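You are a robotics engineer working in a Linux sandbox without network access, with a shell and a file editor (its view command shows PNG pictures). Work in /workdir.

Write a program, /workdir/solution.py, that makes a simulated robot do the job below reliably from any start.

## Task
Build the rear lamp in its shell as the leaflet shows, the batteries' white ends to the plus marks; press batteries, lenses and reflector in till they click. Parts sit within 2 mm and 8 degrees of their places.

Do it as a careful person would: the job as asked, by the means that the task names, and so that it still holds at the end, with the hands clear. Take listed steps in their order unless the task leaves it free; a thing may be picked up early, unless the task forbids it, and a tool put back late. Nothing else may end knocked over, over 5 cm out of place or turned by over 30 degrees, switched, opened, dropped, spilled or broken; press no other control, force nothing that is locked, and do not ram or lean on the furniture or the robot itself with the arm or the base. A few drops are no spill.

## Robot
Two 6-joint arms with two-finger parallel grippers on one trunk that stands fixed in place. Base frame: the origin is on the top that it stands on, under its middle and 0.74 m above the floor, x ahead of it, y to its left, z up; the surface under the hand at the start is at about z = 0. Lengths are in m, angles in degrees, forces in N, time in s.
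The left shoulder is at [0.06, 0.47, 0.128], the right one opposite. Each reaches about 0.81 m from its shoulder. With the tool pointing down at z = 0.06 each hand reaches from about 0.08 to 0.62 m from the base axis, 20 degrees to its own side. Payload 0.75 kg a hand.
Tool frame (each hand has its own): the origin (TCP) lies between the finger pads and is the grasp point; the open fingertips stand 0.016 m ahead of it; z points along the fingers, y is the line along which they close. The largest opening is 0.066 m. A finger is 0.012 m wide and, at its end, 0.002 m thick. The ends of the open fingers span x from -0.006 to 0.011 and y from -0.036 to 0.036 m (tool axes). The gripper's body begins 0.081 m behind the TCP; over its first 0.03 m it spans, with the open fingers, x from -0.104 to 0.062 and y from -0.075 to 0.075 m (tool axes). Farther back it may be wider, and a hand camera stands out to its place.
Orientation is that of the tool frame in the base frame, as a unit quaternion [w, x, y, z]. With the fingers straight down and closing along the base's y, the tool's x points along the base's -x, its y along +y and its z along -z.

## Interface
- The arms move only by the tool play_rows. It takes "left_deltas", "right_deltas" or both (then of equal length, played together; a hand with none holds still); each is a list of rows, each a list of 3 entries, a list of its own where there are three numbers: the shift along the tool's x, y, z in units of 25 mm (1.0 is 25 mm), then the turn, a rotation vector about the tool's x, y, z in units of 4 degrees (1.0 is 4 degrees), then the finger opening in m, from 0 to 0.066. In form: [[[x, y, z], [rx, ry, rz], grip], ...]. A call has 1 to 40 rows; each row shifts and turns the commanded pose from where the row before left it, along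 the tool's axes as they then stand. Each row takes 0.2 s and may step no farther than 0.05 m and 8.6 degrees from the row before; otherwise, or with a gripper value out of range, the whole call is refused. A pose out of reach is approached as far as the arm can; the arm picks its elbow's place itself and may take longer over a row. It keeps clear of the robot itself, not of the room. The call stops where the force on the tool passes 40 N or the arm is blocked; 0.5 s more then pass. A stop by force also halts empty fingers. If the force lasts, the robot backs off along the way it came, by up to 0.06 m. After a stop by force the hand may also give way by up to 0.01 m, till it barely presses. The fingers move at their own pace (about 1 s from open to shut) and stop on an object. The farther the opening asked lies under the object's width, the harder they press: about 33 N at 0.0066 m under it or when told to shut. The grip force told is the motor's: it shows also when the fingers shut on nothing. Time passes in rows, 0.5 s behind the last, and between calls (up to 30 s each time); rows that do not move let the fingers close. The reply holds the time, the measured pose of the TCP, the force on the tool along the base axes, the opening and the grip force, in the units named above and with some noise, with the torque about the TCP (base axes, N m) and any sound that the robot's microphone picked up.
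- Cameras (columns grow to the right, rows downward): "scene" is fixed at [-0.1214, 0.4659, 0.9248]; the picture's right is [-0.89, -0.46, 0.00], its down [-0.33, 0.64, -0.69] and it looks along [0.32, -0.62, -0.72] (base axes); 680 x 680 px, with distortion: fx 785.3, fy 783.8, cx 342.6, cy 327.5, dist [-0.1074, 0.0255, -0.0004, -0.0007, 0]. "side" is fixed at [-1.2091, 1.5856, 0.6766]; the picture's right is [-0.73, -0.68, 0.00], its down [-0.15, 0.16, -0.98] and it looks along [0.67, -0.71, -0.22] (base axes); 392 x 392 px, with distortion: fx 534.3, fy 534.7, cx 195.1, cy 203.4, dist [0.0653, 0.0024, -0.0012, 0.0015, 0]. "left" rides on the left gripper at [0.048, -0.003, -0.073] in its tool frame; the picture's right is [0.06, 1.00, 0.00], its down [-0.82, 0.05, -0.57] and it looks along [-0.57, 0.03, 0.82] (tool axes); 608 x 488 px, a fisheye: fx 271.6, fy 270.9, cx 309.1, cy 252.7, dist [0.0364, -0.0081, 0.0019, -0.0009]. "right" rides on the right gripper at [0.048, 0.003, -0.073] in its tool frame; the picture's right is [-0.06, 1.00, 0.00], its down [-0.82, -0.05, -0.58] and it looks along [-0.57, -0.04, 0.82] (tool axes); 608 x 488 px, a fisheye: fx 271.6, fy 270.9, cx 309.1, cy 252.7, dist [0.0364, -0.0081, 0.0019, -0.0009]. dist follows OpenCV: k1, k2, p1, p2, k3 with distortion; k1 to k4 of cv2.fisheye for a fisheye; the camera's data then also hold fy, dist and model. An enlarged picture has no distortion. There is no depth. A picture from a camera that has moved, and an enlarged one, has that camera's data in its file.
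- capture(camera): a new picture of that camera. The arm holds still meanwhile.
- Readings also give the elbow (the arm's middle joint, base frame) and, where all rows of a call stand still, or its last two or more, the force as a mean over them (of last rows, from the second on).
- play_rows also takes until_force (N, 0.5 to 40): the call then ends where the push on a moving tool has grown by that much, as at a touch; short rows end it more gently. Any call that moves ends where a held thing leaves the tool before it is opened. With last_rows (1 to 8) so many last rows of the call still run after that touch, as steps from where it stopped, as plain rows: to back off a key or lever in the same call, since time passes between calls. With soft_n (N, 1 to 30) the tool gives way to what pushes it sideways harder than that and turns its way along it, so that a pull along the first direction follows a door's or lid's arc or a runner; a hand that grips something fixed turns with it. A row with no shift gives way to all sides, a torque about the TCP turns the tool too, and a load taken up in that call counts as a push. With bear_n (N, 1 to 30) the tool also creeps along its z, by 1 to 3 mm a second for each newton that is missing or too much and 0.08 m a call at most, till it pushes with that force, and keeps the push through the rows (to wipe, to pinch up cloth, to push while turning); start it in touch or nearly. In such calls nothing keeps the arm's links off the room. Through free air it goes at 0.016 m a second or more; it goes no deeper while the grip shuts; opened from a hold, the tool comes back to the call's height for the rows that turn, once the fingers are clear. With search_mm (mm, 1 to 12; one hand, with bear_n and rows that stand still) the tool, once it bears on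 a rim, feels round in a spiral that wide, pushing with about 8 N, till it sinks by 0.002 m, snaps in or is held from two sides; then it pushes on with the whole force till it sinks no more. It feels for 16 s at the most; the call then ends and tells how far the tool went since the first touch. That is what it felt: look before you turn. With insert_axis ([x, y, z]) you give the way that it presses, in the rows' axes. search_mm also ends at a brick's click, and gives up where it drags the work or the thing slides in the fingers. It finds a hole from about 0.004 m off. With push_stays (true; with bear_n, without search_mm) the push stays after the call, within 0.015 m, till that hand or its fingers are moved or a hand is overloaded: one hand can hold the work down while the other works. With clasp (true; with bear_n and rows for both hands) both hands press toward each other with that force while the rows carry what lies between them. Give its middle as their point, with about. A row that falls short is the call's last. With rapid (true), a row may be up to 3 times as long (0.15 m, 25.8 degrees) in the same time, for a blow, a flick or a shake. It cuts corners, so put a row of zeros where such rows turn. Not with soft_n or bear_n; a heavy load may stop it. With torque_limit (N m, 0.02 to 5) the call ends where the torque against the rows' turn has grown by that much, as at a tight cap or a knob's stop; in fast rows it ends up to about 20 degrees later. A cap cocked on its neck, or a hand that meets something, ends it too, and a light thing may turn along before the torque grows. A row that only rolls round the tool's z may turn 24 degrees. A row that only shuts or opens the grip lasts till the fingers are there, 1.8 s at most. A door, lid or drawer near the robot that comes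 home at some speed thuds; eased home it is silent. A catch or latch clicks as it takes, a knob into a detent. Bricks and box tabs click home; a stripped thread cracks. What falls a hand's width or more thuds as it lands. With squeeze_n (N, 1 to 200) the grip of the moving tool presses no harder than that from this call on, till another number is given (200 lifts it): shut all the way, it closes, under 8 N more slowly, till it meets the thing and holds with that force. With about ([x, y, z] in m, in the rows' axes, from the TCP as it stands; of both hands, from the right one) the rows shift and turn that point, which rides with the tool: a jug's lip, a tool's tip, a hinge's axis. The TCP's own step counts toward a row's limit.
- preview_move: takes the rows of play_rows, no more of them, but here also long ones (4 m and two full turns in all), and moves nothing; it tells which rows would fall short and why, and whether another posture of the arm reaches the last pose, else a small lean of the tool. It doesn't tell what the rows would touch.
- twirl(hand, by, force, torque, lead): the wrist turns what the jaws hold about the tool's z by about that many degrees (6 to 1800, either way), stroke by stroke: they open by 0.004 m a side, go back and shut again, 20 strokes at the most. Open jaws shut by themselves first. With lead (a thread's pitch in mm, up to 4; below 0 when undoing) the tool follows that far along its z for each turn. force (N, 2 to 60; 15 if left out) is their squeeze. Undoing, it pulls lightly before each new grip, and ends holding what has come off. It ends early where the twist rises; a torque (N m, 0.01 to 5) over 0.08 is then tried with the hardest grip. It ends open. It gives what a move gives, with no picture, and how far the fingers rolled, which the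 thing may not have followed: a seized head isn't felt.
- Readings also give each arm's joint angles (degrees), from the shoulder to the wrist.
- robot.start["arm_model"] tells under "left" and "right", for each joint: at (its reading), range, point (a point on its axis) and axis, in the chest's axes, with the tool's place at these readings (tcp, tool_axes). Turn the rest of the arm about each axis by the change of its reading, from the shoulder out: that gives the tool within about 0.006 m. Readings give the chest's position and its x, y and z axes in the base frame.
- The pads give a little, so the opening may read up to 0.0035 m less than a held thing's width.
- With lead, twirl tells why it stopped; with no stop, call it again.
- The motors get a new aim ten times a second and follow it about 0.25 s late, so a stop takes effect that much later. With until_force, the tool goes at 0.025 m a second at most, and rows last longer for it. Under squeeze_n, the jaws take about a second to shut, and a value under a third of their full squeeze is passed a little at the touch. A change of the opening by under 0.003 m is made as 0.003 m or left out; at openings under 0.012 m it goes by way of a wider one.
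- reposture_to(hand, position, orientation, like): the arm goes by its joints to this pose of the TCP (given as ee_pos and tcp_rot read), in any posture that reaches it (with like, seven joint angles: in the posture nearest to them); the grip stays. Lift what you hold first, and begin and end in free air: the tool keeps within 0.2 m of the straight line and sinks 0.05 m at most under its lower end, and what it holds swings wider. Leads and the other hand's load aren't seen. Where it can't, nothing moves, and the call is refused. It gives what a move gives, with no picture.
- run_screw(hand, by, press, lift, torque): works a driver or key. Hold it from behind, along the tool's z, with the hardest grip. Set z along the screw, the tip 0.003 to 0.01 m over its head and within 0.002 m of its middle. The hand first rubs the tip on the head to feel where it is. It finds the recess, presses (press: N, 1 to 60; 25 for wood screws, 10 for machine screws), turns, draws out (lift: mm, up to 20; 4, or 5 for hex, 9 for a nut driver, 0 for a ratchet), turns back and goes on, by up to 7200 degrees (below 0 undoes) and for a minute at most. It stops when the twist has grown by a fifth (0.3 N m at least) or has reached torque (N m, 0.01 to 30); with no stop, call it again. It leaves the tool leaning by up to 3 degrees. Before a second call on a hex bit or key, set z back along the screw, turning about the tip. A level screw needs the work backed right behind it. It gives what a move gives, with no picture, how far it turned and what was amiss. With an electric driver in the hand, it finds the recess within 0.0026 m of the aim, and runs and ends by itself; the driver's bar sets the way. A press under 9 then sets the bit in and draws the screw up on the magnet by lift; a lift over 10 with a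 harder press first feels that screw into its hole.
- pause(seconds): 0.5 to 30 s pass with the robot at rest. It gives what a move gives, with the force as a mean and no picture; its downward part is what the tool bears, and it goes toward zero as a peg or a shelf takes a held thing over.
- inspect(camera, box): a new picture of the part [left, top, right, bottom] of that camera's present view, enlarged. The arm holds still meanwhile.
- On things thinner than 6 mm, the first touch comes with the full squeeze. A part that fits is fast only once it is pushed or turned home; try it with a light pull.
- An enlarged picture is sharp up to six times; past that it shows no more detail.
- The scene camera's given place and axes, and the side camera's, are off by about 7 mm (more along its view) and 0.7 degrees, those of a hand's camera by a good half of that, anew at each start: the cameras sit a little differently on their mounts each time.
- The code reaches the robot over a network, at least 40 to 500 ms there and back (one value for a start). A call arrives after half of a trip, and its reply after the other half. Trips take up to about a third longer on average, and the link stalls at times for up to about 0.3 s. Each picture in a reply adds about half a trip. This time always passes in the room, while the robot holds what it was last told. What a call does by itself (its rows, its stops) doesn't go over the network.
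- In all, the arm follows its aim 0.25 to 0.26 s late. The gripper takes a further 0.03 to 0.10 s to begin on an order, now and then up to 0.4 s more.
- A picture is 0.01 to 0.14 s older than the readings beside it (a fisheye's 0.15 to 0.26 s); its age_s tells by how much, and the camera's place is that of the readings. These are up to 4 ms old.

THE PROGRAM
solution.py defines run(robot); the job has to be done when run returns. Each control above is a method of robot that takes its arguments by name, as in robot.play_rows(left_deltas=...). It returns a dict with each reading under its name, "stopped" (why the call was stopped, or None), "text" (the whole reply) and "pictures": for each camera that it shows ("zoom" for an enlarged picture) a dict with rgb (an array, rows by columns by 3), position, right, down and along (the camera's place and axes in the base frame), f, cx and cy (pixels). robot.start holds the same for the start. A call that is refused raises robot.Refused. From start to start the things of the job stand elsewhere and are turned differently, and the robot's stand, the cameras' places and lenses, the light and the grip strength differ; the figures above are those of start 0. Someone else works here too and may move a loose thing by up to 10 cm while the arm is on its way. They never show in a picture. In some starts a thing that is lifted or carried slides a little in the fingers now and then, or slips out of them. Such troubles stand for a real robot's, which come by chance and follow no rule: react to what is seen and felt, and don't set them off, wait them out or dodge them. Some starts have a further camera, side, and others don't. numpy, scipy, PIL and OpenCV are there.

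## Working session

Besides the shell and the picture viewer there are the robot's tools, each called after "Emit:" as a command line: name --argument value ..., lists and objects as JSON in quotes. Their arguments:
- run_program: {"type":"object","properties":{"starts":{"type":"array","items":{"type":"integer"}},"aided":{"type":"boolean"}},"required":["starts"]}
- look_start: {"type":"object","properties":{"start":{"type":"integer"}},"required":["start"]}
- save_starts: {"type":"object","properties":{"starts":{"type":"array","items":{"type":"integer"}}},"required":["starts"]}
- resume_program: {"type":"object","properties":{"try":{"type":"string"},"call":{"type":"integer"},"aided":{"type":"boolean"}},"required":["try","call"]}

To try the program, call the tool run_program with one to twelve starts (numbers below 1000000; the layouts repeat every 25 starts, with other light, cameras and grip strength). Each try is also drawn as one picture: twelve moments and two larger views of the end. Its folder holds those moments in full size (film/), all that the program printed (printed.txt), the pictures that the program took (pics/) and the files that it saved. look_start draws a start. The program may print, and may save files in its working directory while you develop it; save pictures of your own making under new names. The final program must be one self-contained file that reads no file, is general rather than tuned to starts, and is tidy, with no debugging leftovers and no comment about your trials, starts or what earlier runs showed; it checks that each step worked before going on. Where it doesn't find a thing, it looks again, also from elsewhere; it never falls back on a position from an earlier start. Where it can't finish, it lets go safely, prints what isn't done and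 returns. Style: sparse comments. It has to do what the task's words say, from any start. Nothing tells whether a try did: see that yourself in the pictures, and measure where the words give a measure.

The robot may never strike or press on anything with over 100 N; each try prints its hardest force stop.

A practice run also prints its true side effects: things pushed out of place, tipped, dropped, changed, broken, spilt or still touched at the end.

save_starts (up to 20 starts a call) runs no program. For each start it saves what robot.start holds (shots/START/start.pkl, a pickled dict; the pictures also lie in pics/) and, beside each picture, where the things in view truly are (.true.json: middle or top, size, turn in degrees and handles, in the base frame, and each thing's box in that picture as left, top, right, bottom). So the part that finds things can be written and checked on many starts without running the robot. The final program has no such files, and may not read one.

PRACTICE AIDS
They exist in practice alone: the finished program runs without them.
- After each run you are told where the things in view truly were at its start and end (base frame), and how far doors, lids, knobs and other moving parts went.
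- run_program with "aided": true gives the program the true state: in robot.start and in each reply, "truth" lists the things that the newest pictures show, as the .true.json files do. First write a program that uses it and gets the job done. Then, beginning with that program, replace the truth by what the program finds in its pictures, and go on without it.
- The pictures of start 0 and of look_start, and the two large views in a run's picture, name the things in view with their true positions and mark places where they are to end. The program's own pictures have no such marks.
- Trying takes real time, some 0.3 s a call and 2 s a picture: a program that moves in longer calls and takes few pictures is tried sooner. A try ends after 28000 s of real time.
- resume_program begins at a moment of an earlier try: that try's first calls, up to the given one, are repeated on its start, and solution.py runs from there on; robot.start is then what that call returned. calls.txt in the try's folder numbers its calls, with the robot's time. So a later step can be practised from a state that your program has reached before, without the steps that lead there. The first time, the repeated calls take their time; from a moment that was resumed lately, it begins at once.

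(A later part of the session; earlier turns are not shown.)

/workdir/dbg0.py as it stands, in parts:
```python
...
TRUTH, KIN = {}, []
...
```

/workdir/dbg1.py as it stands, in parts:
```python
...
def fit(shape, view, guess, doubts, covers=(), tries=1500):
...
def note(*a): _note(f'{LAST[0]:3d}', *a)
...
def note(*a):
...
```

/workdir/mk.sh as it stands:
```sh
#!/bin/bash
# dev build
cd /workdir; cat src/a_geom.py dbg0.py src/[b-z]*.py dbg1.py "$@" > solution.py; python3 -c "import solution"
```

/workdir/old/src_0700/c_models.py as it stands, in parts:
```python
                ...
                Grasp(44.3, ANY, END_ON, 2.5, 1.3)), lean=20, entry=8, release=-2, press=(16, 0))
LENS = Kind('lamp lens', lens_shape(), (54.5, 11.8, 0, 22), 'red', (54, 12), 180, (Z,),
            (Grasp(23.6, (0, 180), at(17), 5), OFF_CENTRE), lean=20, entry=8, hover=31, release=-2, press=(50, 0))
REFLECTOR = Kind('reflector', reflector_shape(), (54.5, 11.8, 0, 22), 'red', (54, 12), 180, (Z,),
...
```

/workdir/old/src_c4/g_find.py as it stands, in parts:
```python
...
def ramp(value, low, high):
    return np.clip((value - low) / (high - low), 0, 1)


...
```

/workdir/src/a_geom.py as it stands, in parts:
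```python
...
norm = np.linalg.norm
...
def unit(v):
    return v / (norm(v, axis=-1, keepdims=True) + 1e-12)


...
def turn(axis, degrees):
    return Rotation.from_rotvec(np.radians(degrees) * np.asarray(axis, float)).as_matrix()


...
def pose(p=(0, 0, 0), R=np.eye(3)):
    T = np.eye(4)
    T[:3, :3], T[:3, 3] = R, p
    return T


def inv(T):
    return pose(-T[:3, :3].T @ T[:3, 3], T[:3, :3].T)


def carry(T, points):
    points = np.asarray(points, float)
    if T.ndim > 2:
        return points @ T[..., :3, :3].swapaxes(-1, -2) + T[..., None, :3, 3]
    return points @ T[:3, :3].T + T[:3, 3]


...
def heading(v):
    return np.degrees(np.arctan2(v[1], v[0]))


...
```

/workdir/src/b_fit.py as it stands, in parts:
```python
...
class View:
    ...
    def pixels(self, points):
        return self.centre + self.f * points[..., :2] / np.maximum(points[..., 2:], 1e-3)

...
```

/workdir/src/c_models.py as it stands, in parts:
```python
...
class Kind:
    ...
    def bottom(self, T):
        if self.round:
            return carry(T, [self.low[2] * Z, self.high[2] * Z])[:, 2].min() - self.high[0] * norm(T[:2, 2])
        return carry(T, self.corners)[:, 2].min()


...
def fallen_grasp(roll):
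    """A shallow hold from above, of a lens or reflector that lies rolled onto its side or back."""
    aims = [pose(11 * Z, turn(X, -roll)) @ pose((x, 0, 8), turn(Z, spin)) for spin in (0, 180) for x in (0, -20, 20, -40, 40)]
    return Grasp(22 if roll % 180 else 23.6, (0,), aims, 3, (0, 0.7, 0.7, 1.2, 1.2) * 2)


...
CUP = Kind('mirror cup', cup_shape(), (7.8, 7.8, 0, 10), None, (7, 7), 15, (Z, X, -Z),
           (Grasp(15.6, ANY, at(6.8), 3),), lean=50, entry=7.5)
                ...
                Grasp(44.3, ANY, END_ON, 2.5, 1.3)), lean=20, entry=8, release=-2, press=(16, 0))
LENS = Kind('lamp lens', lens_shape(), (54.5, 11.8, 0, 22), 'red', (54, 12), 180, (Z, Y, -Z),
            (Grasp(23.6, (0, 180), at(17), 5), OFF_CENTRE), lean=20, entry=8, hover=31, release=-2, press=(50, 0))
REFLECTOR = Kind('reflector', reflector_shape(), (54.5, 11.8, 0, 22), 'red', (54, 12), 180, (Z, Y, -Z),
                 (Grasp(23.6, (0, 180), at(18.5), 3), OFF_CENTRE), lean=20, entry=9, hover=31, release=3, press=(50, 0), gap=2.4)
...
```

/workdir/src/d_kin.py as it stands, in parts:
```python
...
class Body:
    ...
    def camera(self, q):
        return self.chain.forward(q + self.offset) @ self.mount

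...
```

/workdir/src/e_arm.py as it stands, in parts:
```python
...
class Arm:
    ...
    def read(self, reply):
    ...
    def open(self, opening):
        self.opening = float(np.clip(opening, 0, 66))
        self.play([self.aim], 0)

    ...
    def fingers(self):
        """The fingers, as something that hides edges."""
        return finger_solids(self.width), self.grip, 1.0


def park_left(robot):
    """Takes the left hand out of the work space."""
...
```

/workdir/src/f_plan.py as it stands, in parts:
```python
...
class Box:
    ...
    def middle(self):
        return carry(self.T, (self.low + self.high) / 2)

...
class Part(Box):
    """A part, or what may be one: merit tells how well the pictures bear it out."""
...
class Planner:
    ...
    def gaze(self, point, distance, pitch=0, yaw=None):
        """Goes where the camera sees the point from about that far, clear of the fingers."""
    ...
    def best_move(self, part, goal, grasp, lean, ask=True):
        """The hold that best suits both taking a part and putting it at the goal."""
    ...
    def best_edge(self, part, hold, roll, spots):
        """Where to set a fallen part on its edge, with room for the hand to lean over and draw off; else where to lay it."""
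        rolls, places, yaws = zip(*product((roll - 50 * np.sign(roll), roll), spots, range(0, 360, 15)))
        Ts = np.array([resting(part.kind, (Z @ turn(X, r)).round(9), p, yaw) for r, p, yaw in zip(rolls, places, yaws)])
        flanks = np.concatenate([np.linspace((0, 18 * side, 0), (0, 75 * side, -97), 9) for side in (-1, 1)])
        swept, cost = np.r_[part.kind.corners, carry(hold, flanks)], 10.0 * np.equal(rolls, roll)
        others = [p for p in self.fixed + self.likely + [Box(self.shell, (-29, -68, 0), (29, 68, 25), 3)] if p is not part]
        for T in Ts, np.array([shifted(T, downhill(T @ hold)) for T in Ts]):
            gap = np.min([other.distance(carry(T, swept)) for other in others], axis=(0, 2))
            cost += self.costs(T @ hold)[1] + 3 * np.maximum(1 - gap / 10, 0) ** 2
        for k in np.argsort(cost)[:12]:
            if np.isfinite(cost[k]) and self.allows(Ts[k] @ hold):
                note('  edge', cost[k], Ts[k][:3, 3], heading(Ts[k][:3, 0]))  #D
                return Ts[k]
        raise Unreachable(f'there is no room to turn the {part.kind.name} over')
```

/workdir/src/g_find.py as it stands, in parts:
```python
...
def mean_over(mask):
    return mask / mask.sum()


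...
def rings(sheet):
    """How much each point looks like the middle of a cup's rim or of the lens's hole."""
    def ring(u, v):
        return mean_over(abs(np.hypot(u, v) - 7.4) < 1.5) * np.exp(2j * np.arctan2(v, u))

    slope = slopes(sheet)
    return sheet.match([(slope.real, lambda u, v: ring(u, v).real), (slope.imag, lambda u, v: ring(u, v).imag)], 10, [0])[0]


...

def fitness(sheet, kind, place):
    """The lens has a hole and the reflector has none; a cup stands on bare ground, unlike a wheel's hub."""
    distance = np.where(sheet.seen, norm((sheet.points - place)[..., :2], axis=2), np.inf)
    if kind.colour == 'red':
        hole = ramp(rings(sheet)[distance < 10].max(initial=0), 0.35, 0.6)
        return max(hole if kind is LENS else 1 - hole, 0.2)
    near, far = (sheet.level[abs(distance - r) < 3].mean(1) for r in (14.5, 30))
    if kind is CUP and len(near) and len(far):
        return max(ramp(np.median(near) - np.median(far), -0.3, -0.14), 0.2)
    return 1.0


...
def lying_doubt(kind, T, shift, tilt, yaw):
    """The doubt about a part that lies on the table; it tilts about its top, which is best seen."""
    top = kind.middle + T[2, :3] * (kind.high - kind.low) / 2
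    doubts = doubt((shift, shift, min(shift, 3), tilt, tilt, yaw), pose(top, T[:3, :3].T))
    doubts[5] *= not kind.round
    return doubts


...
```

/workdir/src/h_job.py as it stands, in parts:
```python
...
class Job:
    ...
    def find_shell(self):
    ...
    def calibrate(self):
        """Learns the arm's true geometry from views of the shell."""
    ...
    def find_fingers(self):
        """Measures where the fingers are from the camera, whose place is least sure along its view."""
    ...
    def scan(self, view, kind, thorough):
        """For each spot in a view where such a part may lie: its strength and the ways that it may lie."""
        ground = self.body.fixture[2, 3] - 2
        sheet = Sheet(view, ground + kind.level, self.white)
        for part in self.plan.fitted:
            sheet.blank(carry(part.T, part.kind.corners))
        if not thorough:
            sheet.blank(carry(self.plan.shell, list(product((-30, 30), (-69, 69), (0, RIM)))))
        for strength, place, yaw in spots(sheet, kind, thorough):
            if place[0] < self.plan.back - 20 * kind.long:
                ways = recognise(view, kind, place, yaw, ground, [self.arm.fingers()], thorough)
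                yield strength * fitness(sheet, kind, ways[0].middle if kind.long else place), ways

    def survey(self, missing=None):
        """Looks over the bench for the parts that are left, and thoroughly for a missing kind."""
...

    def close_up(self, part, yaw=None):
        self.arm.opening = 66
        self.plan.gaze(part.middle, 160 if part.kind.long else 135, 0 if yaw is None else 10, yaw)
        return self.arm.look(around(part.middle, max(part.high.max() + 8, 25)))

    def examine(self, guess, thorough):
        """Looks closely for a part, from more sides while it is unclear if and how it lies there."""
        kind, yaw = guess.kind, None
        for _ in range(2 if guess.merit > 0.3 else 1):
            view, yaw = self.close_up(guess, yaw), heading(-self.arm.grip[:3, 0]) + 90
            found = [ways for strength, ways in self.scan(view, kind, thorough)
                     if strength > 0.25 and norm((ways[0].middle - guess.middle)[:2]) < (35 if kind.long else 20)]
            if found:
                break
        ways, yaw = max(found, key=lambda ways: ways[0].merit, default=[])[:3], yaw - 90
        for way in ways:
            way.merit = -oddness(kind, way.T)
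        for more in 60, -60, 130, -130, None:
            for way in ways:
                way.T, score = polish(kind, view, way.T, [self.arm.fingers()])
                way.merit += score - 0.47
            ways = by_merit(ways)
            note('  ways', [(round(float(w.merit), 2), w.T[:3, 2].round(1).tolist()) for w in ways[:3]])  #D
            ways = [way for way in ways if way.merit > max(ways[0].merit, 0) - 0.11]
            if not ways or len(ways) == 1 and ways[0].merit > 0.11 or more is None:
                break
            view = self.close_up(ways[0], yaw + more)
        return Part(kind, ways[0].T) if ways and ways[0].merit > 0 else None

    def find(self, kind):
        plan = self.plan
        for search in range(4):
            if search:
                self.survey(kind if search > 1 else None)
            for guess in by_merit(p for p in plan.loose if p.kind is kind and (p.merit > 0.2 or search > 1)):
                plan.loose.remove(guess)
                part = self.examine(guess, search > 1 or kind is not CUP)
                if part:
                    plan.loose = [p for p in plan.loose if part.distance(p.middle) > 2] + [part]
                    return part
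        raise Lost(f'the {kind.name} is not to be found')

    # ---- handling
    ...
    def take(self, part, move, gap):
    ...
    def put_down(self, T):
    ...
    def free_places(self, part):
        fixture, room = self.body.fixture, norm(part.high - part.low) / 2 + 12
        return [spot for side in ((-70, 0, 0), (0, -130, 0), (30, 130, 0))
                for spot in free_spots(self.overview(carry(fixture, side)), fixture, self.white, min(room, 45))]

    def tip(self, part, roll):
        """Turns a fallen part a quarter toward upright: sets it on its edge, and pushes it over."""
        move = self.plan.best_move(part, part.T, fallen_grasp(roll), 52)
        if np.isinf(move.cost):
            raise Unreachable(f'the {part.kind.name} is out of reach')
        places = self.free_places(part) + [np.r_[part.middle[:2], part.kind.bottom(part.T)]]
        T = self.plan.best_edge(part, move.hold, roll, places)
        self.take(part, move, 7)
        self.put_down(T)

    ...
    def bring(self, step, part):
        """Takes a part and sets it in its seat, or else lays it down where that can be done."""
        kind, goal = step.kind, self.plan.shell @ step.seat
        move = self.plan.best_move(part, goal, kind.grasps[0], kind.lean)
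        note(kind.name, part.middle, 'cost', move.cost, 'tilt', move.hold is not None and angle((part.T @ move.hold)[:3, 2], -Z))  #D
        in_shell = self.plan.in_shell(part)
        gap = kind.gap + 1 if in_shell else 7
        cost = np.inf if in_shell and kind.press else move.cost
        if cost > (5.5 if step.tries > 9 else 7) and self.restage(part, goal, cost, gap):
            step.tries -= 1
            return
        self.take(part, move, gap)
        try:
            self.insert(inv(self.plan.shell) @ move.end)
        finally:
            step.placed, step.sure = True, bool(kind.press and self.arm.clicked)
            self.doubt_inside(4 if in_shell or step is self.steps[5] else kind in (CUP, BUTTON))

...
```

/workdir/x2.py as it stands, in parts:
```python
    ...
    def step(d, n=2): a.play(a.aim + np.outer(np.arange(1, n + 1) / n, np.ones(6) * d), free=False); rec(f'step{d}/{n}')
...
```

```bash
cd /workdir && python3 - <<'E'
import re
def sub(f,a,b,n=1):
    s=open(f).read(); assert s.count(a)==n,(f,a,s.count(a)); open(f,'w').write(s.replace(a,b))
sub('src/c_models.py',"180, (Z, Y, -Z),\n","180, (Z,),\n",2)
sub('src/g_find.py','''def fitness(sheet, kind, place):
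    """The lens has a hole and the reflector has none; a cup stands on bare ground, unlike a wheel's hub."""
    distance = np.where(sheet.seen, norm((sheet.points - place)[..., :2], axis=2), np.inf)
    if kind.colour == 'red':
        hole = ramp(rings(sheet)[distance < 10].max(initial=0), 0.35, 0.6)
        return max(hole if kind is LENS else 1 - hole, 0.2)
    near, far = (sheet.level[abs(distance - r) < 3].mean(1) for r in (14.5, 30))
    if kind is CUP and len(near) and len(far):
        return max(ramp(np.median(near) - np.median(far), -0.3, -0.14), 0.2)
    return 1.0
''','''def on_bare_ground(sheet, place):
    """A cup stands on bare ground, unlike a wheel's hub."""
    distance = np.where(sheet.seen, norm((sheet.points - place)[..., :2], axis=2), np.inf)
    near, far = (sheet.level[abs(distance - r) < 3].mean(1) for r in (14.5, 30))
    return max(ramp(np.median(near) - np.median(far), -0.3, -0.14), 0.2) if len(near) and len(far) else 1.0


def marks(view, T):
    """How plainly the front of a red part at T shows the lens's hole, and the reflector's prisms."""
    square_on = unit(carry(inv(T), view.camera[:3, 3]) - 22 * Z)[2]
    front = np.dstack(np.mgrid[-50:50:0.3, -12:12:0.3, 22:23][..., 0])
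    uv = view.pixels(carry(inv(view.camera) @ T, front)).astype(np.float32)
    level = np.log(cv2.remap(view.rgb, uv, None, cv2.INTER_LINEAR) + np.float32(20))
    u, v = 0.3 * np.mgrid[-28:29, -28:29]
    out, sector = np.hypot(u, v) - 6.5, heading((u, v)) // 30 % 12
    stencils = [np.subtract(*(mean_over((sector == k) & (abs(out - r) < 0.6)) for r in (0.7, -0.7))) for k in range(12)]
    ring = np.percentile([norm(cv2.filter2D(level, -1, stencil), axis=2) for stencil in stencils], 25, axis=0)[:, 33:48].max(1)
    hole = np.log(max(ring[159:175].max() / (np.median(ring) + 0.003) / 2.7, 1))
    grain = np.clip(level - cv2.GaussianBlur(level, (0, 0), 4), -0.05, 0.05)[:, 13:67, 0]
    power = (abs(np.fft.rfft(grain, axis=0)) ** 2).sum(1) + 1e-9
    prisms = 10 * max(power[39:47].sum() / power.sum() - 0.12, 0)
    return np.array([hole * (abs(square_on) > 0.4), prisms * (square_on > 0.4)])


def rolled_over(T, roll):
    return T @ pose(11 * Z, turn(X, roll)) @ pose(-11 * Z)
''')
sub('src/g_find.py','''    """How much each point looks like the middle of a cup's rim or of the lens's hole."""''','''    """How much each point looks like the middle of a cup's rim."""''')
sub('src/h_job.py','''                yield strength * fitness(sheet, kind, ways[0].middle if kind.long else place), ways''','''                yield strength * (on_bare_ground(sheet, place) if kind is CUP else 1), ways''')
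sub('src/h_job.py','''    def close_up(self, part, yaw=None):
        self.arm.opening = 66
        self.plan.gaze(part.middle, 160 if part.kind.long else 135, 0 if yaw is None else 10, yaw)
''','''    def close_up(self, part, yaw=None, pitch=10):
        self.arm.opening = 66
        self.plan.gaze(part.middle, 160 if part.kind.long else 135, 0 if yaw is None else pitch, yaw)
''')
sub('src/h_job.py','''        return Part(kind, ways[0].T) if ways and ways[0].merit > 0 else None
''','''        if ways and ways[0].merit > 0:
            return self.identify(ways[0], view, guess.merit) if kind.colour == 'red' else Part(kind, ways[0].T)

    def identify(self, part, view):
        """Tells the lens from the reflector, and how it lies, by where its front is. A reflector on its front shows none."""
        rolls, evidence = (0, 90, -90, 180), np.array([(0, 0), (0, 0), (0, 0), (0, 0.3)])
        for more, pitch in (90, 35), (-90, 35), (60, 45), (-120, 45), (None, None):
            T, _ = fit(part.kind.shape, view, part.T, lying_doubt(part.kind, part.T, 1.5, 1, 1), [self.arm.fingers()])
            evidence += [marks(view, rolled_over(T, roll)) for roll in rolls]
            note('  marks', evidence.T.ravel())  #D
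            if np.diff(np.sort(evidence, None))[-1] > 0.8 or more is None:
                break
            view = self.close_up(part, heading(part.T[:3, 0]) + more, pitch)
        way, which = np.unravel_index(evidence.argmax(), evidence.shape)
        return Part((LENS, REFLECTOR)[which], rolled_over(part.T, rolls[way]))
''')
sub('src/h_job.py',"self.identify(ways[0], view, guess.merit)","self.identify(ways[0], view)")
sub('src/h_job.py','''                    plan.loose = [p for p in plan.loose if part.distance(p.middle) > 2] + [part]
                    return part
''','''                    plan.loose = [p for p in plan.loose if part.distance(p.middle) > 2] + [part]
                    if part.kind is kind:
                        return part
''')
sub('src/h_job.py','''    def tip(self, part, roll):
        """Turns a fallen part a quarter toward upright: sets it on its edge, and pushes it over."""
''','''    def tip(self, part):
        """Turns a fallen part a quarter toward upright: sets it on its edge, and pushes it over."""
        roll = 90 * round(heading((part.T[2, 2], part.T[2, 1])) / 90)
''')
sub('src/h_job.py','''        kind, goal = step.kind, self.plan.shell @ step.seat
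        move =''','''        kind, goal = step.kind, self.plan.shell @ step.seat
        if kind.colour == 'red' and part.T[2, 2] < 0.7:
            self.tip(part)
            step.tries -= 1
            return
        move =''')
sub('src/f_plan.py','''product((roll - 50 * np.sign(roll), roll), spots, range(0, 360, 15)))''','''product(roll - np.sign(roll) * np.array([55, 50, 0]), spots, range(0, 360, 15)))''')
sub('src/f_plan.py','''10.0 * np.equal(rolls, roll)''','''(55 - abs(roll - np.array(rolls))) / 5''')
E
grep -n "plan.loose.remove(guess)" -B4 -A8 src/h_job.py
```

```text
178-        for search in range(4):
179-            if search:
180-                self.survey(kind if search > 1 else None)
181-            for guess in by_merit(p for p in plan.loose if p.kind is kind and (p.merit > 0.2 or search > 1)):
182:                plan.loose.remove(guess)
183-                part = self.examine(guess, search > 1 or kind is not CUP)
184-                if part:
185-                    plan.loose = [p for p in plan.loose if part.distance(p.middle) > 2] + [part]
186-                    if part.kind is kind:
187-                        return part
188-        raise Lost(f'the {kind.name} is not to be found')
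189-
190-    # ---- handling
```

```bash
cd /workdir && python3 - <<'E'
def sub(f,a,b,n=1):
    s=open(f).read(); assert s.count(a)==n,(f,a,s.count(a)); open(f,'w').write(s.replace(a,b))
sub('src/h_job.py',"                plan.loose.remove(guess)\n","                plan.loose = [p for p in plan.loose if p is not guess]\n")
sub('src/h_job.py',"(0, 0.3)])","(0, 0.35)])")
sub('src/h_job.py',"rolled_over(part.T, rolls[way]))","rolled_over(part.T, rolls[way]), min(evidence.max(), 1))")
E
cat > x14.py <<'E'


_build, _calibrate, _fingers = Job.build, Job.calibrate, Job.find_fingers
def show(self, kind):
    th = [t for t in TRUTH['now'] or [] if t['name'] == kind.name]
    return th and (th[0]['tilt'], th[0]['centre'])
_identify = Job.identify
def identify(self, part, view):
    out = _identify(self, part, view)
    note('IDENT', out.kind.name, round(heading((out.T[2, 2], out.T[2, 1]))), out.middle, show(self, LENS), show(self, REFLECTOR))
    return out
Job.identify = identify
def build(self):
    park_left(self.robot); self.find_shell(); self.calibrate(); self.find_fingers(); self.survey()
    rng = np.random.default_rng(int(abs(self.robot.start['pictures']['scene']['rgb'].sum())))
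    for step in self.steps[6:8]:
        self.step, kind = step, step.kind
        for n in range(rng.choice([1, 1, 2])):
            with suppress(Trouble):
                part = self.find(kind)
                roll = 90 * round(heading((part.T[2, 2], part.T[2, 1])) / 90)
                move = self.plan.best_move(part, part.T, fallen_grasp(roll), 52)
                if np.isinf(move.cost): break
                places = self.free_places(part) + [np.r_[part.middle[:2], part.kind.bottom(part.T)]]
                T = self.plan.best_edge(part, move.hold, roll + 110 * np.sign(roll) if roll else rng.choice([-0.001, 0.001]), places)
                self.take(part, move, 7); self.put_down(T)
    note('SPOILT')
    for step in self.steps[:6] + self.steps[8:]: step.sure = True
    self.doubt_inside = lambda count: None
    self.find_shell = self.calibrate = self.find_fingers = lambda: None
    _build(self)
Job.build = build
E
./mk.sh x14.py
```

```text
(no output)
```

Emit:
run_program --starts '[1,2,3,4]' --aided true

```text
start 1: the program ran to its end; ended at 1355 s after 564 calls; force stops 0; side effects: none; picture: runs/053_start1/film.png
truly, at the start (base frame, m): circuit board middle [0.19, -0.066, 0.01], turned -119.0 degrees; mirror cup middle [0.458, -0.4, 0.009], turned 3.0 degrees; mirror cup middle [0.389, -0.328, 0.009], turned 46.0 degrees; lamp button middle [0.367, -0.384, 0.01], turned 140.0 degrees; battery middle [0.334, -0.344, 0.009], turned -82.0 degrees; side lens middle [0.36, 0.001, 0.006], turned 90.0 degrees; battery middle [0.249, -0.269, 0.009], turned -81.0 degrees; side lens middle [0.264, -0.064, 0.007], turned 0.0 degrees; lamp lens middle [0.19, -0.161, 0.015], turned -168.0 degrees; reflector middle [0.301, -0.459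, 0.013], turned 100.0 degrees; lamp shell middle [0.33, -0.21, 0.012], turned -90.0 degrees; new jockey wheel middle [0.238, 0.355, 0.015], turned -90.0 degrees; leaflet middle [0.614, -0.245, 0.133], turned -95.0 degrees; cage plate middle [0.44, 0.222, 0.014], turned -90.0 degrees; new jockey wheel middle [0.238, 0.27, 0.015], turned -90.0 degrees; leaflet middle [0.629, 0.25, 0.133], turned -90.0 degrees
truly, at the end (base frame, m): circuit board middle [0.19, -0.066, 0.01], turned -119.0 degrees; mirror cup middle [0.458, -0.4, 0.009], turned 3.0 degrees; mirror cup middle [0.389, -0.328, 0.009], turned 46.0 degrees; lamp button middle [0.367, -0.384, 0.01], turned 140.0 degrees; battery middle [0.334, -0.344, 0.009], turned -82.0 degrees; side lens middle [0.36, 0.001, 0.006], turned 90.0 degrees; battery middle [0.249, -0.269, 0.009], turned -81.0 degrees; side lens middle [0.264, -0.064, 0.007], turned 0.0 degrees; lamp lens middle [0.344, -0.209, 0.018], turned -90.0 degrees; reflector middle [0.317, -0.209, 0.018], turned 90.0 degrees; lamp shell middle [0.33, -0.209, 0.012], turned -90.0 degrees; leaflet middle [0.614, -0.245, 0.133], turned -95.0 degrees; scrap tray middle [0.295, 0.082, 0.011], turned -90.0 degrees; new jockey wheel middle [0.238, 0.355, 0.015], turned -90.0 degrees; worn jockey wheel middle [0.47, 0.053, 0.003], turned -90.0 degrees; cage plate middle [0.44, 0.222, 0.014], turned -90.0 degrees
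The rear lamp is built.

start 2: the program ran to its end; ended at 1424 s after 613 calls; force stops 1, the hardest at 40 N; side effects: none; picture: runs/053_start2/film.png
truly, at the start (base frame, m): circuit board middle [0.082, -0.211, 0.006], turned 137.0 degrees; mirror cup middle [0.443, -0.344, 0.009], turned -110.0 degrees; mirror cup middle [0.283, -0.39, 0.009], turned 85.0 degrees; lamp button middle [0.26, -0.136, 0.01], turned -77.0 degrees; battery middle [0.218, -0.355, 0.014], turned -90.0 degrees; side lens middle [0.254, -0.024, 0.007], turned -104.0 degrees; battery middle [0.373, -0.366, 0.009], turned -92.0 degrees; side lens middle [0.418, -0.226, 0.007], turned 38.0 degrees; lamp lens middle [0.128, -0.045, 0.011], turned 144.0 degrees; reflector middle [0.413, -0.091, 0.015], turned 117.0 degrees; new jockey wheel middle [0.238, 0.355, 0.015], turned -90.0 degrees; cage plate middle [0.44, 0.222, 0.014], turned -90.0 degrees; new jockey wheel middle [0.238, 0.27, 0.015], turned -90.0 degrees; leaflet middle [0.629, 0.25, 0.133], turned -90.0 degrees; thumb nut middle [0.277, 0.188, 0.013], turned -90.0 degrees; lamp shell middle [0.33, -0.21, 0.012], turned -90.0 degrees
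truly, at the end (base frame, m): circuit board middle [0.082, -0.211, 0.006], turned 137.0 degrees; mirror cup middle [0.443, -0.344, 0.009], turned -110.0 degrees; mirror cup middle [0.283, -0.39, 0.009], turned 85.0 degrees; lamp button middle [0.26, -0.136, 0.01], turned -77.0 degrees; battery middle [0.218, -0.355, 0.014], turned -90.0 degrees; side lens middle [0.254, -0.024, 0.007], turned -104.0 degrees; battery middle [0.373, -0.366, 0.009], turned -92.0 degrees; side lens middle [0.418, -0.226, 0.007], turned 38.0 degrees; lamp lens middle [0.344, -0.209, 0.018], turned -90.0 degrees; reflector middle [0.317, -0.209, 0.018], turned -90.0 degrees; lamp shell middle [0.331, -0.209, 0.012], turned -90.0 degrees; new jockey wheel middle [0.238, 0.355, 0.015], turned -90.0 degrees; leaflet middle [0.603, -0.259, 0.133], turned -97.0 degrees; cage plate middle [0.44, 0.222, 0.014], turned -90.0 degrees; scrap tray middle [0.295, 0.082, 0.011], turned -90.0 degrees; new jockey wheel middle [0.238, 0.27, 0.015], turned -90.0 degrees
Trying again: the fingers missed the lamp lens.
The rear lamp is built.

start 3: the program ran to its end; ended at 739 s after 394 calls; force stops 0; side effects: none; picture: runs/053_start3/film.png
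truly, at the start (base frame, m): circuit board middle [0.217, -0.177, 0.01], turned 11.0 degrees; mirror cup middle [0.272, -0.503, 0.005], turned -94.0 degrees; mirror cup middle [0.14, -0.242, 0.005], turned 171.0 degrees; lamp button middle [0.176, -0.027, 0.006], turned 91.0 degrees; battery middle [0.218, -0.355, 0.014], turned -90.0 degrees; side lens middle [0.096, -0.131, 0.003], turned -174.0 degrees; battery middle [0.257, -0.247, 0.009], turned -119.0 degrees; side lens middle [0.245, -0.119, 0.007], turned -3.0 degrees; lamp lens middle [0.431, 0.021, 0.016], turned -139.0 degrees; reflector middle [0.38, -0.41, 0.015], turned -63.0 degrees; scrap tray middle [0.295, 0.082, 0.011], turned -90.0 degrees; thumb nut middle [0.277, 0.188, 0.013], turned -90.0 degrees; worn jockey wheel middle [0.47, 0.053, 0.003], turned -90.0 degrees; lamp shell middle [0.33, -0.21, 0.012], turned -90.0 degrees; thumb nut middle [0.222, 0.188, 0.013], turned -90.0 degrees; worn jockey wheel middle [0.47, 0.115, 0.003], turned -90.0 degrees
truly, at the end (base frame, m): circuit board middle [0.217, -0.177, 0.01], turned 11.0 degrees; mirror cup middle [0.272, -0.503, 0.005], turned -94.0 degrees; mirror cup middle [0.14, -0.242, 0.005], turned 171.0 degrees; lamp button middle [0.176, -0.027, 0.006], turned 91.0 degrees; battery middle [0.218, -0.355, 0.014], turned -90.0 degrees; side lens middle [0.096, -0.131, 0.003], turned -174.0 degrees; battery middle [0.257, -0.247, 0.009], turned -119.0 degrees; side lens middle [0.245, -0.119, 0.007], turned -3.0 degrees; lamp lens middle [0.354, -0.246, 0.024], turned -133.0 degrees; reflector middle [0.334, -0.227, 0.024], turned -133.0 degrees; lamp shell middle [0.344, -0.237, 0.017], turned -133.0 degrees; leaflet middle [0.398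, 0.9, 0.133], turned -90.0 degrees; leaflet middle [0.605, -0.224, 0.133], turned -87.0 degrees; scrap tray middle [0.295, 0.082, 0.011], turned -90.0 degrees; worn jockey wheel middle [0.47, 0.053, 0.003], turned -90.0 degrees; worn jockey wheel middle [0.47, 0.115, 0.003], turned -90.0 degrees
Trying again: the shell is not to be seen.
Trying again: the shell is not to be seen.
Trying again: the shell is not to be seen.
Trying again: the shell is not to be seen.
Trying again: the shell is not to be seen.
Trying again: the shell is not to be seen.
Trying again: the shell is not to be seen.
Trying again: the shell is not to be seen.
Trying again: the shell is not to be seen.
Stopped: the reflector cannot be fitted. Not fitted: reflector.

start 4: the program ran to its end; ended at 918 s after 408 calls; force stops 0; side effects: none; picture: runs/053_start4/film.png
truly, at the start (base frame, m): circuit board middle [0.232, -0.092, 0.018], turned 78.0 degrees; mirror cup middle [0.128, -0.049, 0.005], turned -144.0 degrees; mirror cup middle [0.136, -0.097, 0.005], turned 41.0 degrees; lamp button middle [0.414, -0.373, 0.01], turned -170.0 degrees; battery middle [0.22, -0.287, 0.009], turned -99.0 degrees; side lens middle [0.428, -0.178, 0.007], turned -60.0 degrees; battery middle [0.262, -0.355, 0.014], turned -90.0 degrees; side lens middle [0.419, -0.319, 0.007], turned 28.0 degrees; lamp lens middle [0.393, -0.033, 0.015], turned 40.0 degrees; reflector middle [0.345, -0.376, 0.015], turned 58.0 degrees; new jockey wheel middle [0.238, 0.355, 0.015], turned -90.0 degrees; lamp shell middle [0.33, -0.21, 0.012], turned -90.0 degrees; cage plate middle [0.44, 0.222, 0.014], turned -90.0 degrees; new jockey wheel middle [0.238, 0.27, 0.015], turned -90.0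 degrees; leaflet middle [0.629, 0.25, 0.133], turned -90.0 degrees; thumb nut middle [0.277, 0.188, 0.013], turned -90.0 degrees
truly, at the end (base frame, m): circuit board middle [0.232, -0.078, 0.018], turned 68.0 degrees; mirror cup middle [0.128, -0.049, 0.005], turned -144.0 degrees; mirror cup middle [0.136, -0.097, 0.005], turned 41.0 degrees; lamp button middle [0.414, -0.373, 0.01], turned -170.0 degrees; battery middle [0.22, -0.287, 0.009], turned -99.0 degrees; side lens middle [0.428, -0.178, 0.007], turned -60.0 degrees; battery middle [0.262, -0.355, 0.014], turned -90.0 degrees; side lens middle [0.419, -0.319, 0.007], turned 28.0 degrees; lamp lens middle [0.344, -0.209, 0.018], turned -90.0 degrees; reflector middle [0.317, -0.209, 0.018], turned -90.0 degrees; lamp shell middle [0.331, -0.209, 0.012], turned -90.0 degrees; leaflet middle [0.607, -0.235, 0.133], turned -86.0 degrees; new jockey wheel middle [0.238, 0.355, 0.015], turned -90.0 degrees; scrap tray middle [0.295, 0.082, 0.011], turned -90.0 degrees; worn jockey wheel middle [0.47, 0.053, 0.003], turned -90.0 degrees; cage plate middle [0.44, 0.222, 0.014], turned -90.0 degrees
The rear lamp is built.
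```

```bash
cd /workdir; for s in 1 2 3 4; do echo == $s; grep -E "IDENT|edge|width|TROUBLE|END|SPOILT|REPLY|restage|tight" runs/053_start$s/log.txt | cut -c1-190 | head -60; done
```

```text
== 1
 19 IDENT lamp lens 0 [ 187.95 -162.83   14.73] (4, [0.19, -0.161, 0.015]) (2, [0.301, -0.459, 0.013])
 19   edge 1.21 [409.95 -78.71  14.15] -120.00
 20   width 22.90 33.30 [-0.51 -0.83 -0.04 -0.19 -0.13 -0.15]
 23 IDENT reflector -3 [ 296.55 -461.03   13.81] (90, [0.396, -0.067, 0.016]) (2, [0.301, -0.459, 0.013])
 23   edge 1.19 [ 247.45 -200.63   14.15] 60.00
 24   width 22.90 32.40 [-0.8   0.2  -0.32 -0.04  0.04 -0.15]
 29 IDENT reflector -83 [ 231.76 -192.65   18.73] (90, [0.396, -0.067, 0.016]) (90, [0.234, -0.19, 0.016])
 29   edge 1.33 [ 237.22 -195.8    29.53] 60.00
 30   width 20.70 32.90 [ 0.1   0.1   0.06 -0.27 -0.17  0.22]
 32 SPOILT
 47 IDENT lamp lens -85 [394.65 -69.6   16.44] (90, [0.396, -0.067, 0.016]) (180, [0.231, -0.187, 0.015])
 47   edge 1.86 [394.65 -75.91   8.94] 0.00
 48   width 20.70 33.00 [-0.29  0.42  0.53  0.02 -0.07 -0.2 ]
 52 IDENT lamp lens 1 [395.09 -78.63  14.48] (0, [0.397, -0.076, 0.015]) (180, [0.231, -0.187, 0.015])
 53   width 22.90 33.10 [ 0.24  0.13 -0.2   0.06 -0.1  -0.  ]
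 59    REPLY ['heard: snap'] None
 64 IDENT reflector -180 [ 228.33 -189.22   15.76] (0, [0.344, -0.209, 0.018]) (180, [0.231, -0.187, 0.015])
 64   edge 1.23 [395.3  -71.77  28.29] -120.00
 65   width 22.60 33.10 [-1.09  0.07  0.07 -0.11 -0.16 -0.25]
 72 IDENT reflector -179 [410.32 -74.16  15.85] (0, [0.344, -0.209, 0.018]) (180, [0.412, -0.071, 0.015])
 72   edge 1.14 [ 233.09 -191.06   28.29] -120.00
 73   width 22.60 33.00 [-0.69  0.52  0.18  0.12 -0.02 -0.03]
 80 IDENT reflector 179 [ 249.88 -198.54   16.18] (0, [0.344, -0.209, 0.018]) (180, [0.252, -0.197, 0.015])
 80   edge 1.21 [395.14 -71.14  28.29] 60.00
 81   width 22.60 33.40 [-0.76  0.71  0.84  0.34  0.2   0.23]
 88 IDENT reflector 180 [411.62 -75.59  16.31] (0, [0.344, -0.209, 0.018]) (180, [0.414, -0.072, 0.015])
 88   edge 1.14 [ 233.03 -191.06   28.29] 60.00
 89   width 22.60 33.40 [ 0.65 -0.26 -0.2   0.03 -0.14 -0.04]
 96 IDENT reflector 174 [ 245.73 -202.84   16.09] (0, [0.344, -0.209, 0.018]) (180, [0.248, -0.2, 0.015])
 96   edge 1.15 [401.87 -83.43  28.29] 180.00
 97   width 23.30 32.50 [0.01 0.96 0.48 0.07 0.12 0.15]
103 IDENT reflector -89 [402.07 -93.89   9.36] (0, [0.344, -0.209, 0.018]) (90, [0.406, -0.089, 0.016])
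103   edge 1.14 [ 234.53 -188.59   12.69] -120.00
104   width 20.70 33.30 [-0.16  0.37 -0.05 -0.05 -0.1   0.06]
107 IDENT reflector 0 [ 232.84 -188.64   15.76] (0, [0.344, -0.209, 0.018]) (0, [0.235, -0.186, 0.015])
108   width 22.90 33.00 [ 0.68 -0.59  0.17  0.18  0.25 -0.28]
115    REPLY ['heard: snap'] None
116 END 1351.10
== 2
 19 IDENT reflector 0 [411.7  -97.14  12.71] (0, [0.128, -0.045, 0.011]) (0, [0.413, -0.091, 0.015])
 20 IDENT lamp lens -2 [127.1  -47.86  12.89] (0, [0.128, -0.045, 0.011]) (0, [0.413, -0.091, 0.015])
 20   edge 1.20 [ 244.68 -250.85   12.59] -120.00
 21   width 23.00 32.90 [-0.99 -1.29 -2.17 -0.17  0.06  0.32]
 28 IDENT reflector 180 [ 232.97 -238.06    7.87] (90, [0.232, -0.237, 0.016]) (0, [0.413, -0.091, 0.015])
 38 IDENT reflector -1 [411.85 -96.76  13.99] (90, [0.232, -0.237, 0.016]) (0, [0.413, -0.091, 0.015])
 43 IDENT lamp lens -89 [ 229.43 -240.62   16.59] (90, [0.232, -0.237, 0.016]) (0, [0.413, -0.091, 0.015])
 43   edge 1.38 [ 231.06 -246.71   28.77] 15.00
 44   width 20.80 33.20 [ 0.27  0.14 -0.39 -0.24 -0.04 -0.05]
 46    REPLY ['stopped in row 10 (right hand): the force on the tool passed its limit at 40 N (the readings are from after the stop); the commanded pose is now the measured one'] stopped in 
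 47 IDENT reflector -1 [412.07 -97.37  13.55] (180, [0.23, -0.23, 0.015]) (0, [0.413, -0.091, 0.015])
 47   edge 1.56 [420.5  -97.37  11.15] 90.00
 48   width 23.00 33.10 [-1.09 -0.45 -3.08  0.21  0.31 -0.24]
 50 SPOILT
 61 IDENT reflector -85 [403.2  -97.95  15.35] (180, [0.23, -0.23, 0.015]) (90, [0.404, -0.092, 0.016])
 62 IDENT lamp lens 179 [ 229.09 -234.19   15.78] (180, [0.23, -0.23, 0.015]) (90, [0.404, -0.092, 0.016])
 62   edge 1.41 [ 221.79 -229.98   24.9 ] 60.00
 63   width 22.70 32.80 [-1.33 -0.72 -0.7  -0.42  0.22 -0.36]
 71 IDENT reflector 178 [ 220.85 -220.13    4.7 ] (90, [0.221, -0.223, 0.016]) (90, [0.404, -0.092, 0.016])
 88 IDENT reflector 178 [ 223.07 -221.1     5.68] (90, [0.221, -0.223, 0.016]) (90, [0.404, -0.092, 0.016])
 93 IDENT reflector -89 [401.87 -95.1    5.07] (90, [0.221, -0.223, 0.016]) (90, [0.404, -0.092, 0.016])
 96 IDENT reflector -94 [404.63 -98.25  17.84] (90, [0.221, -0.223, 0.016]) (90, [0.404, -0.092, 0.016])
115 IDENT reflector -179 [ 220.07 -230.      6.36] (90, [0.221, -0.223, 0.016]) (90, [0.404, -0.092, 0.016])
120 IDENT reflector -97 [404.45 -97.77  16.92] (90, [0.221, -0.223, 0.016]) (90, [0.404, -0.092, 0.016])
140 IDENT lamp lens 179 [ 222.09 -224.91   10.09] (90, [0.221, -0.223, 0.016]) (90, [0.404, -0.092, 0.016])
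140   edge 1.64 [ 219.9  -216.77   21.49] 15.00
141   width 18.90 32.50 [-0.68  0.54  0.73 -0.08 -0.2  -0.47]
141 TROUBLE the fingers missed the lamp lens
146 IDENT lamp lens 91 [ 211.17 -218.5    10.9 ] (90, [0.213, -0.218, 0.016]) (90, [0.404, -0.092, 0.016])
146   edge 1.60 [ 209.34 -211.67    6.47] 15.00
147   width 21.10 33.50 [-0.73  0.25 -0.08  0.3   0.03 -0.24]
150 IDENT lamp lens 2 [ 206.39 -212.8    14.8 ] (0, [0.209, -0.209, 0.015]) (90, [0.404, -0.092, 0.016])
151   width 23.00 33.60 [ 0.27  0.45 -0.7   0.05 -0.24 -0.26]
157    REPLY ['heard: snap'] None
160 IDENT reflector -89 [402.46 -91.94   5.86] (0, [0.344, -0.21, 0.018]) (90, [0.404, -0.092, 0.016])
160   edge 1.21 [ 234.74 -212.55   11.14] -120.00
161   width 19.60 32.90 [-0.12  0.29  0.8   0.25 -0.12  0.26]
164 IDENT reflector 1 [ 218.9  -223.54   15.57] (0, [0.344, -0.21, 0.018]) (0, [0.22, -0.219, 0.015])
165   width 23.00 33.40 [ 0.29 -0.05 -0.73 -0.16 -0.01 -0.04]
172    REPLY ['heard: snap'] None
173 END 1421.10
== 3
 19 IDENT lamp lens 1 [435.62  13.93  16.2 ] (1, [0.431, 0.021, 0.016]) (0, [0.38, -0.41, 0.015])
 19   edge 1.55 [421.69 -94.88  13.5 ] 60.00
 20   width 22.90 33.50 [ 0.8   1.19  3.59  0.29  0.06 -0.27]
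 23 IDENT reflector 1 [ 378.72 -417.79   13.85] (90, [0.403, -0.079, 0.016]) (0, [0.38, -0.41, 0.015])
 23   edge 1.21 [ 376.54 -409.65   11.58] -165.00
 24   width 22.90 32.90 [-0.02 -0.9  -0.25  0.04  0.05  0.13]
 26 SPOILT
 39 IDENT lamp lens -93 [406.69 -85.88  16.67] (90, [0.403, -0.079, 0.016]) (98, [0.383, -0.418, 0.016])
 39   edge 1.21 [ 336.29 -354.96   12.05] 135.00
 40   width 21.40 33.10 [ 0.22  0.04  0.72  0.25 -0.31 -0.07]
 43 IDENT lamp lens 1 [ 337.49 -356.89   14.73] (0, [0.338, -0.351, 0.015]) (98, [0.383, -0.418, 0.016])
 44   width 22.90 33.50 [ 0.86  0.27  0.06 -0.22  0.16 -0.24]
 50   tight 0.69 [-0.57  0.52  0.34 -0.14 -0.67  0.08]
 55    REPLY ['heard: snap'] None
 58 IDENT reflector 101 [ 381.61 -424.55   15.82] (0, [0.344, -0.21, 0.018]) (98, [0.383, -0.418, 0.016])
 58   edge 1.12 [ 335.15 -366.36   12.05] -150.00
 59   width 20.80 33.10 [-0.5   1.14  0.01  0.24  0.02  0.48]
 62 IDENT reflector -1 [ 334.54 -366.36   13.39] (0, [0.344, -0.21, 0.018]) (0, [0.336, -0.359, 0.015])
 63   width 22.90 32.60 [-0.13 -0.31  1.13 -0.3  -0.16  0.3 ]
 69   tight 0.75 [-0.51  0.    0.27 -0.27  0.62  0.4 ]
 75 TROUBLE the shell is not to be seen
 76 TROUBLE the shell is not to be seen
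 77 TROUBLE the shell is not to be seen
 78 TROUBLE the shell is not to be seen
 79 TROUBLE the shell is not to be seen
 80 TROUBLE the shell is not to be seen
 81 TROUBLE the shell is not to be seen
 82 TROUBLE the shell is not to be seen
 83 TROUBLE the shell is not to be seen
 83 END 736.30
== 4
 19 IDENT lamp lens 0 [402.5  -39.19  15.42] (0, [0.393, -0.033, 0.015]) (0, [0.345, -0.376, 0.015])
 19   edge 1.28 [410.64 -41.37  13.04] 75.00
 20   width 23.20 30.70 [-0.12  1.1   1.9   0.44  0.03 -0.2 ]
 28 IDENT lamp lens -88 [392.59 -33.82   8.88] (90, [0.383, -0.031, 0.016]) (0, [0.345, -0.376, 0.015])
 28   edge 3.22 [ 253.27 -204.86   29.31] 30.00
 29   width 20.20 31.10 [-0.1  -0.78 -0.14 -0.21 -0.08  0.17]
 32 IDENT reflector -1 [ 350.74 -381.82   15.16] (180, [0.239, -0.19, 0.015]) (0, [0.345, -0.376, 0.015])
 32   edge 1.27 [ 350.74 -373.4    12.77] 0.00
 33   width 23.20 31.00 [-0.55  0.71  0.23  0.17  0.07 -0.08]
 35 SPOILT
 47 IDENT reflector 97 [ 350.31 -389.75   16.78] (180, [0.239, -0.19, 0.015]) (90, [0.345, -0.386, 0.016])
 48 IDENT lamp lens -180 [ 245.12 -194.69   15.66] (180, [0.239, -0.19, 0.015]) (90, [0.345, -0.386, 0.016])
 48   edge 1.23 [406.25 -70.9   27.7 ] -135.00
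 49   width 22.80 30.90 [0.31 0.49 0.7  0.09 0.01 0.05]
 57 IDENT lamp lens 90 [399.95 -66.23   9.6 ] (90, [0.395, -0.061, 0.016]) (90, [0.345, -0.386, 0.016])
 57   edge 1.53 [ 243.66 -195.54   12.11] 90.00
 58   width 19.90 31.40 [ 0.49 -0.17  1.55 -0.   -0.03  0.01]
 61 IDENT lamp lens -1 [ 240.43 -191.74   15.04] (0, [0.233, -0.187, 0.015]) (90, [0.345, -0.386, 0.016])
 62   width 23.20 30.50 [ 0.02  0.24 -0.44 -0.13 -0.1   0.02]
 68    REPLY ['heard: snap'] None
 70 IDENT reflector 95 [ 350.26 -391.86   18.64] (0, [0.344, -0.21, 0.018]) (90, [0.345, -0.386, 0.016])
 70   edge 1.11 [ 352.09 -398.69   12.52] -165.00
 71   width 20.80 31.10 [-0.05 -0.57 -0.03 -0.17  0.02  0.32]
 74 IDENT reflector -2 [ 351.35 -397.21   11.65] (0, [0.344, -0.21, 0.018]) (0, [0.347, -0.391, 0.015])
 75   width 23.20 30.40 [ 1.02  0.23  1.34  0.11 -0.21  0.02]
 82    REPLY ['heard: snap'] None
 83 END 914.80
```

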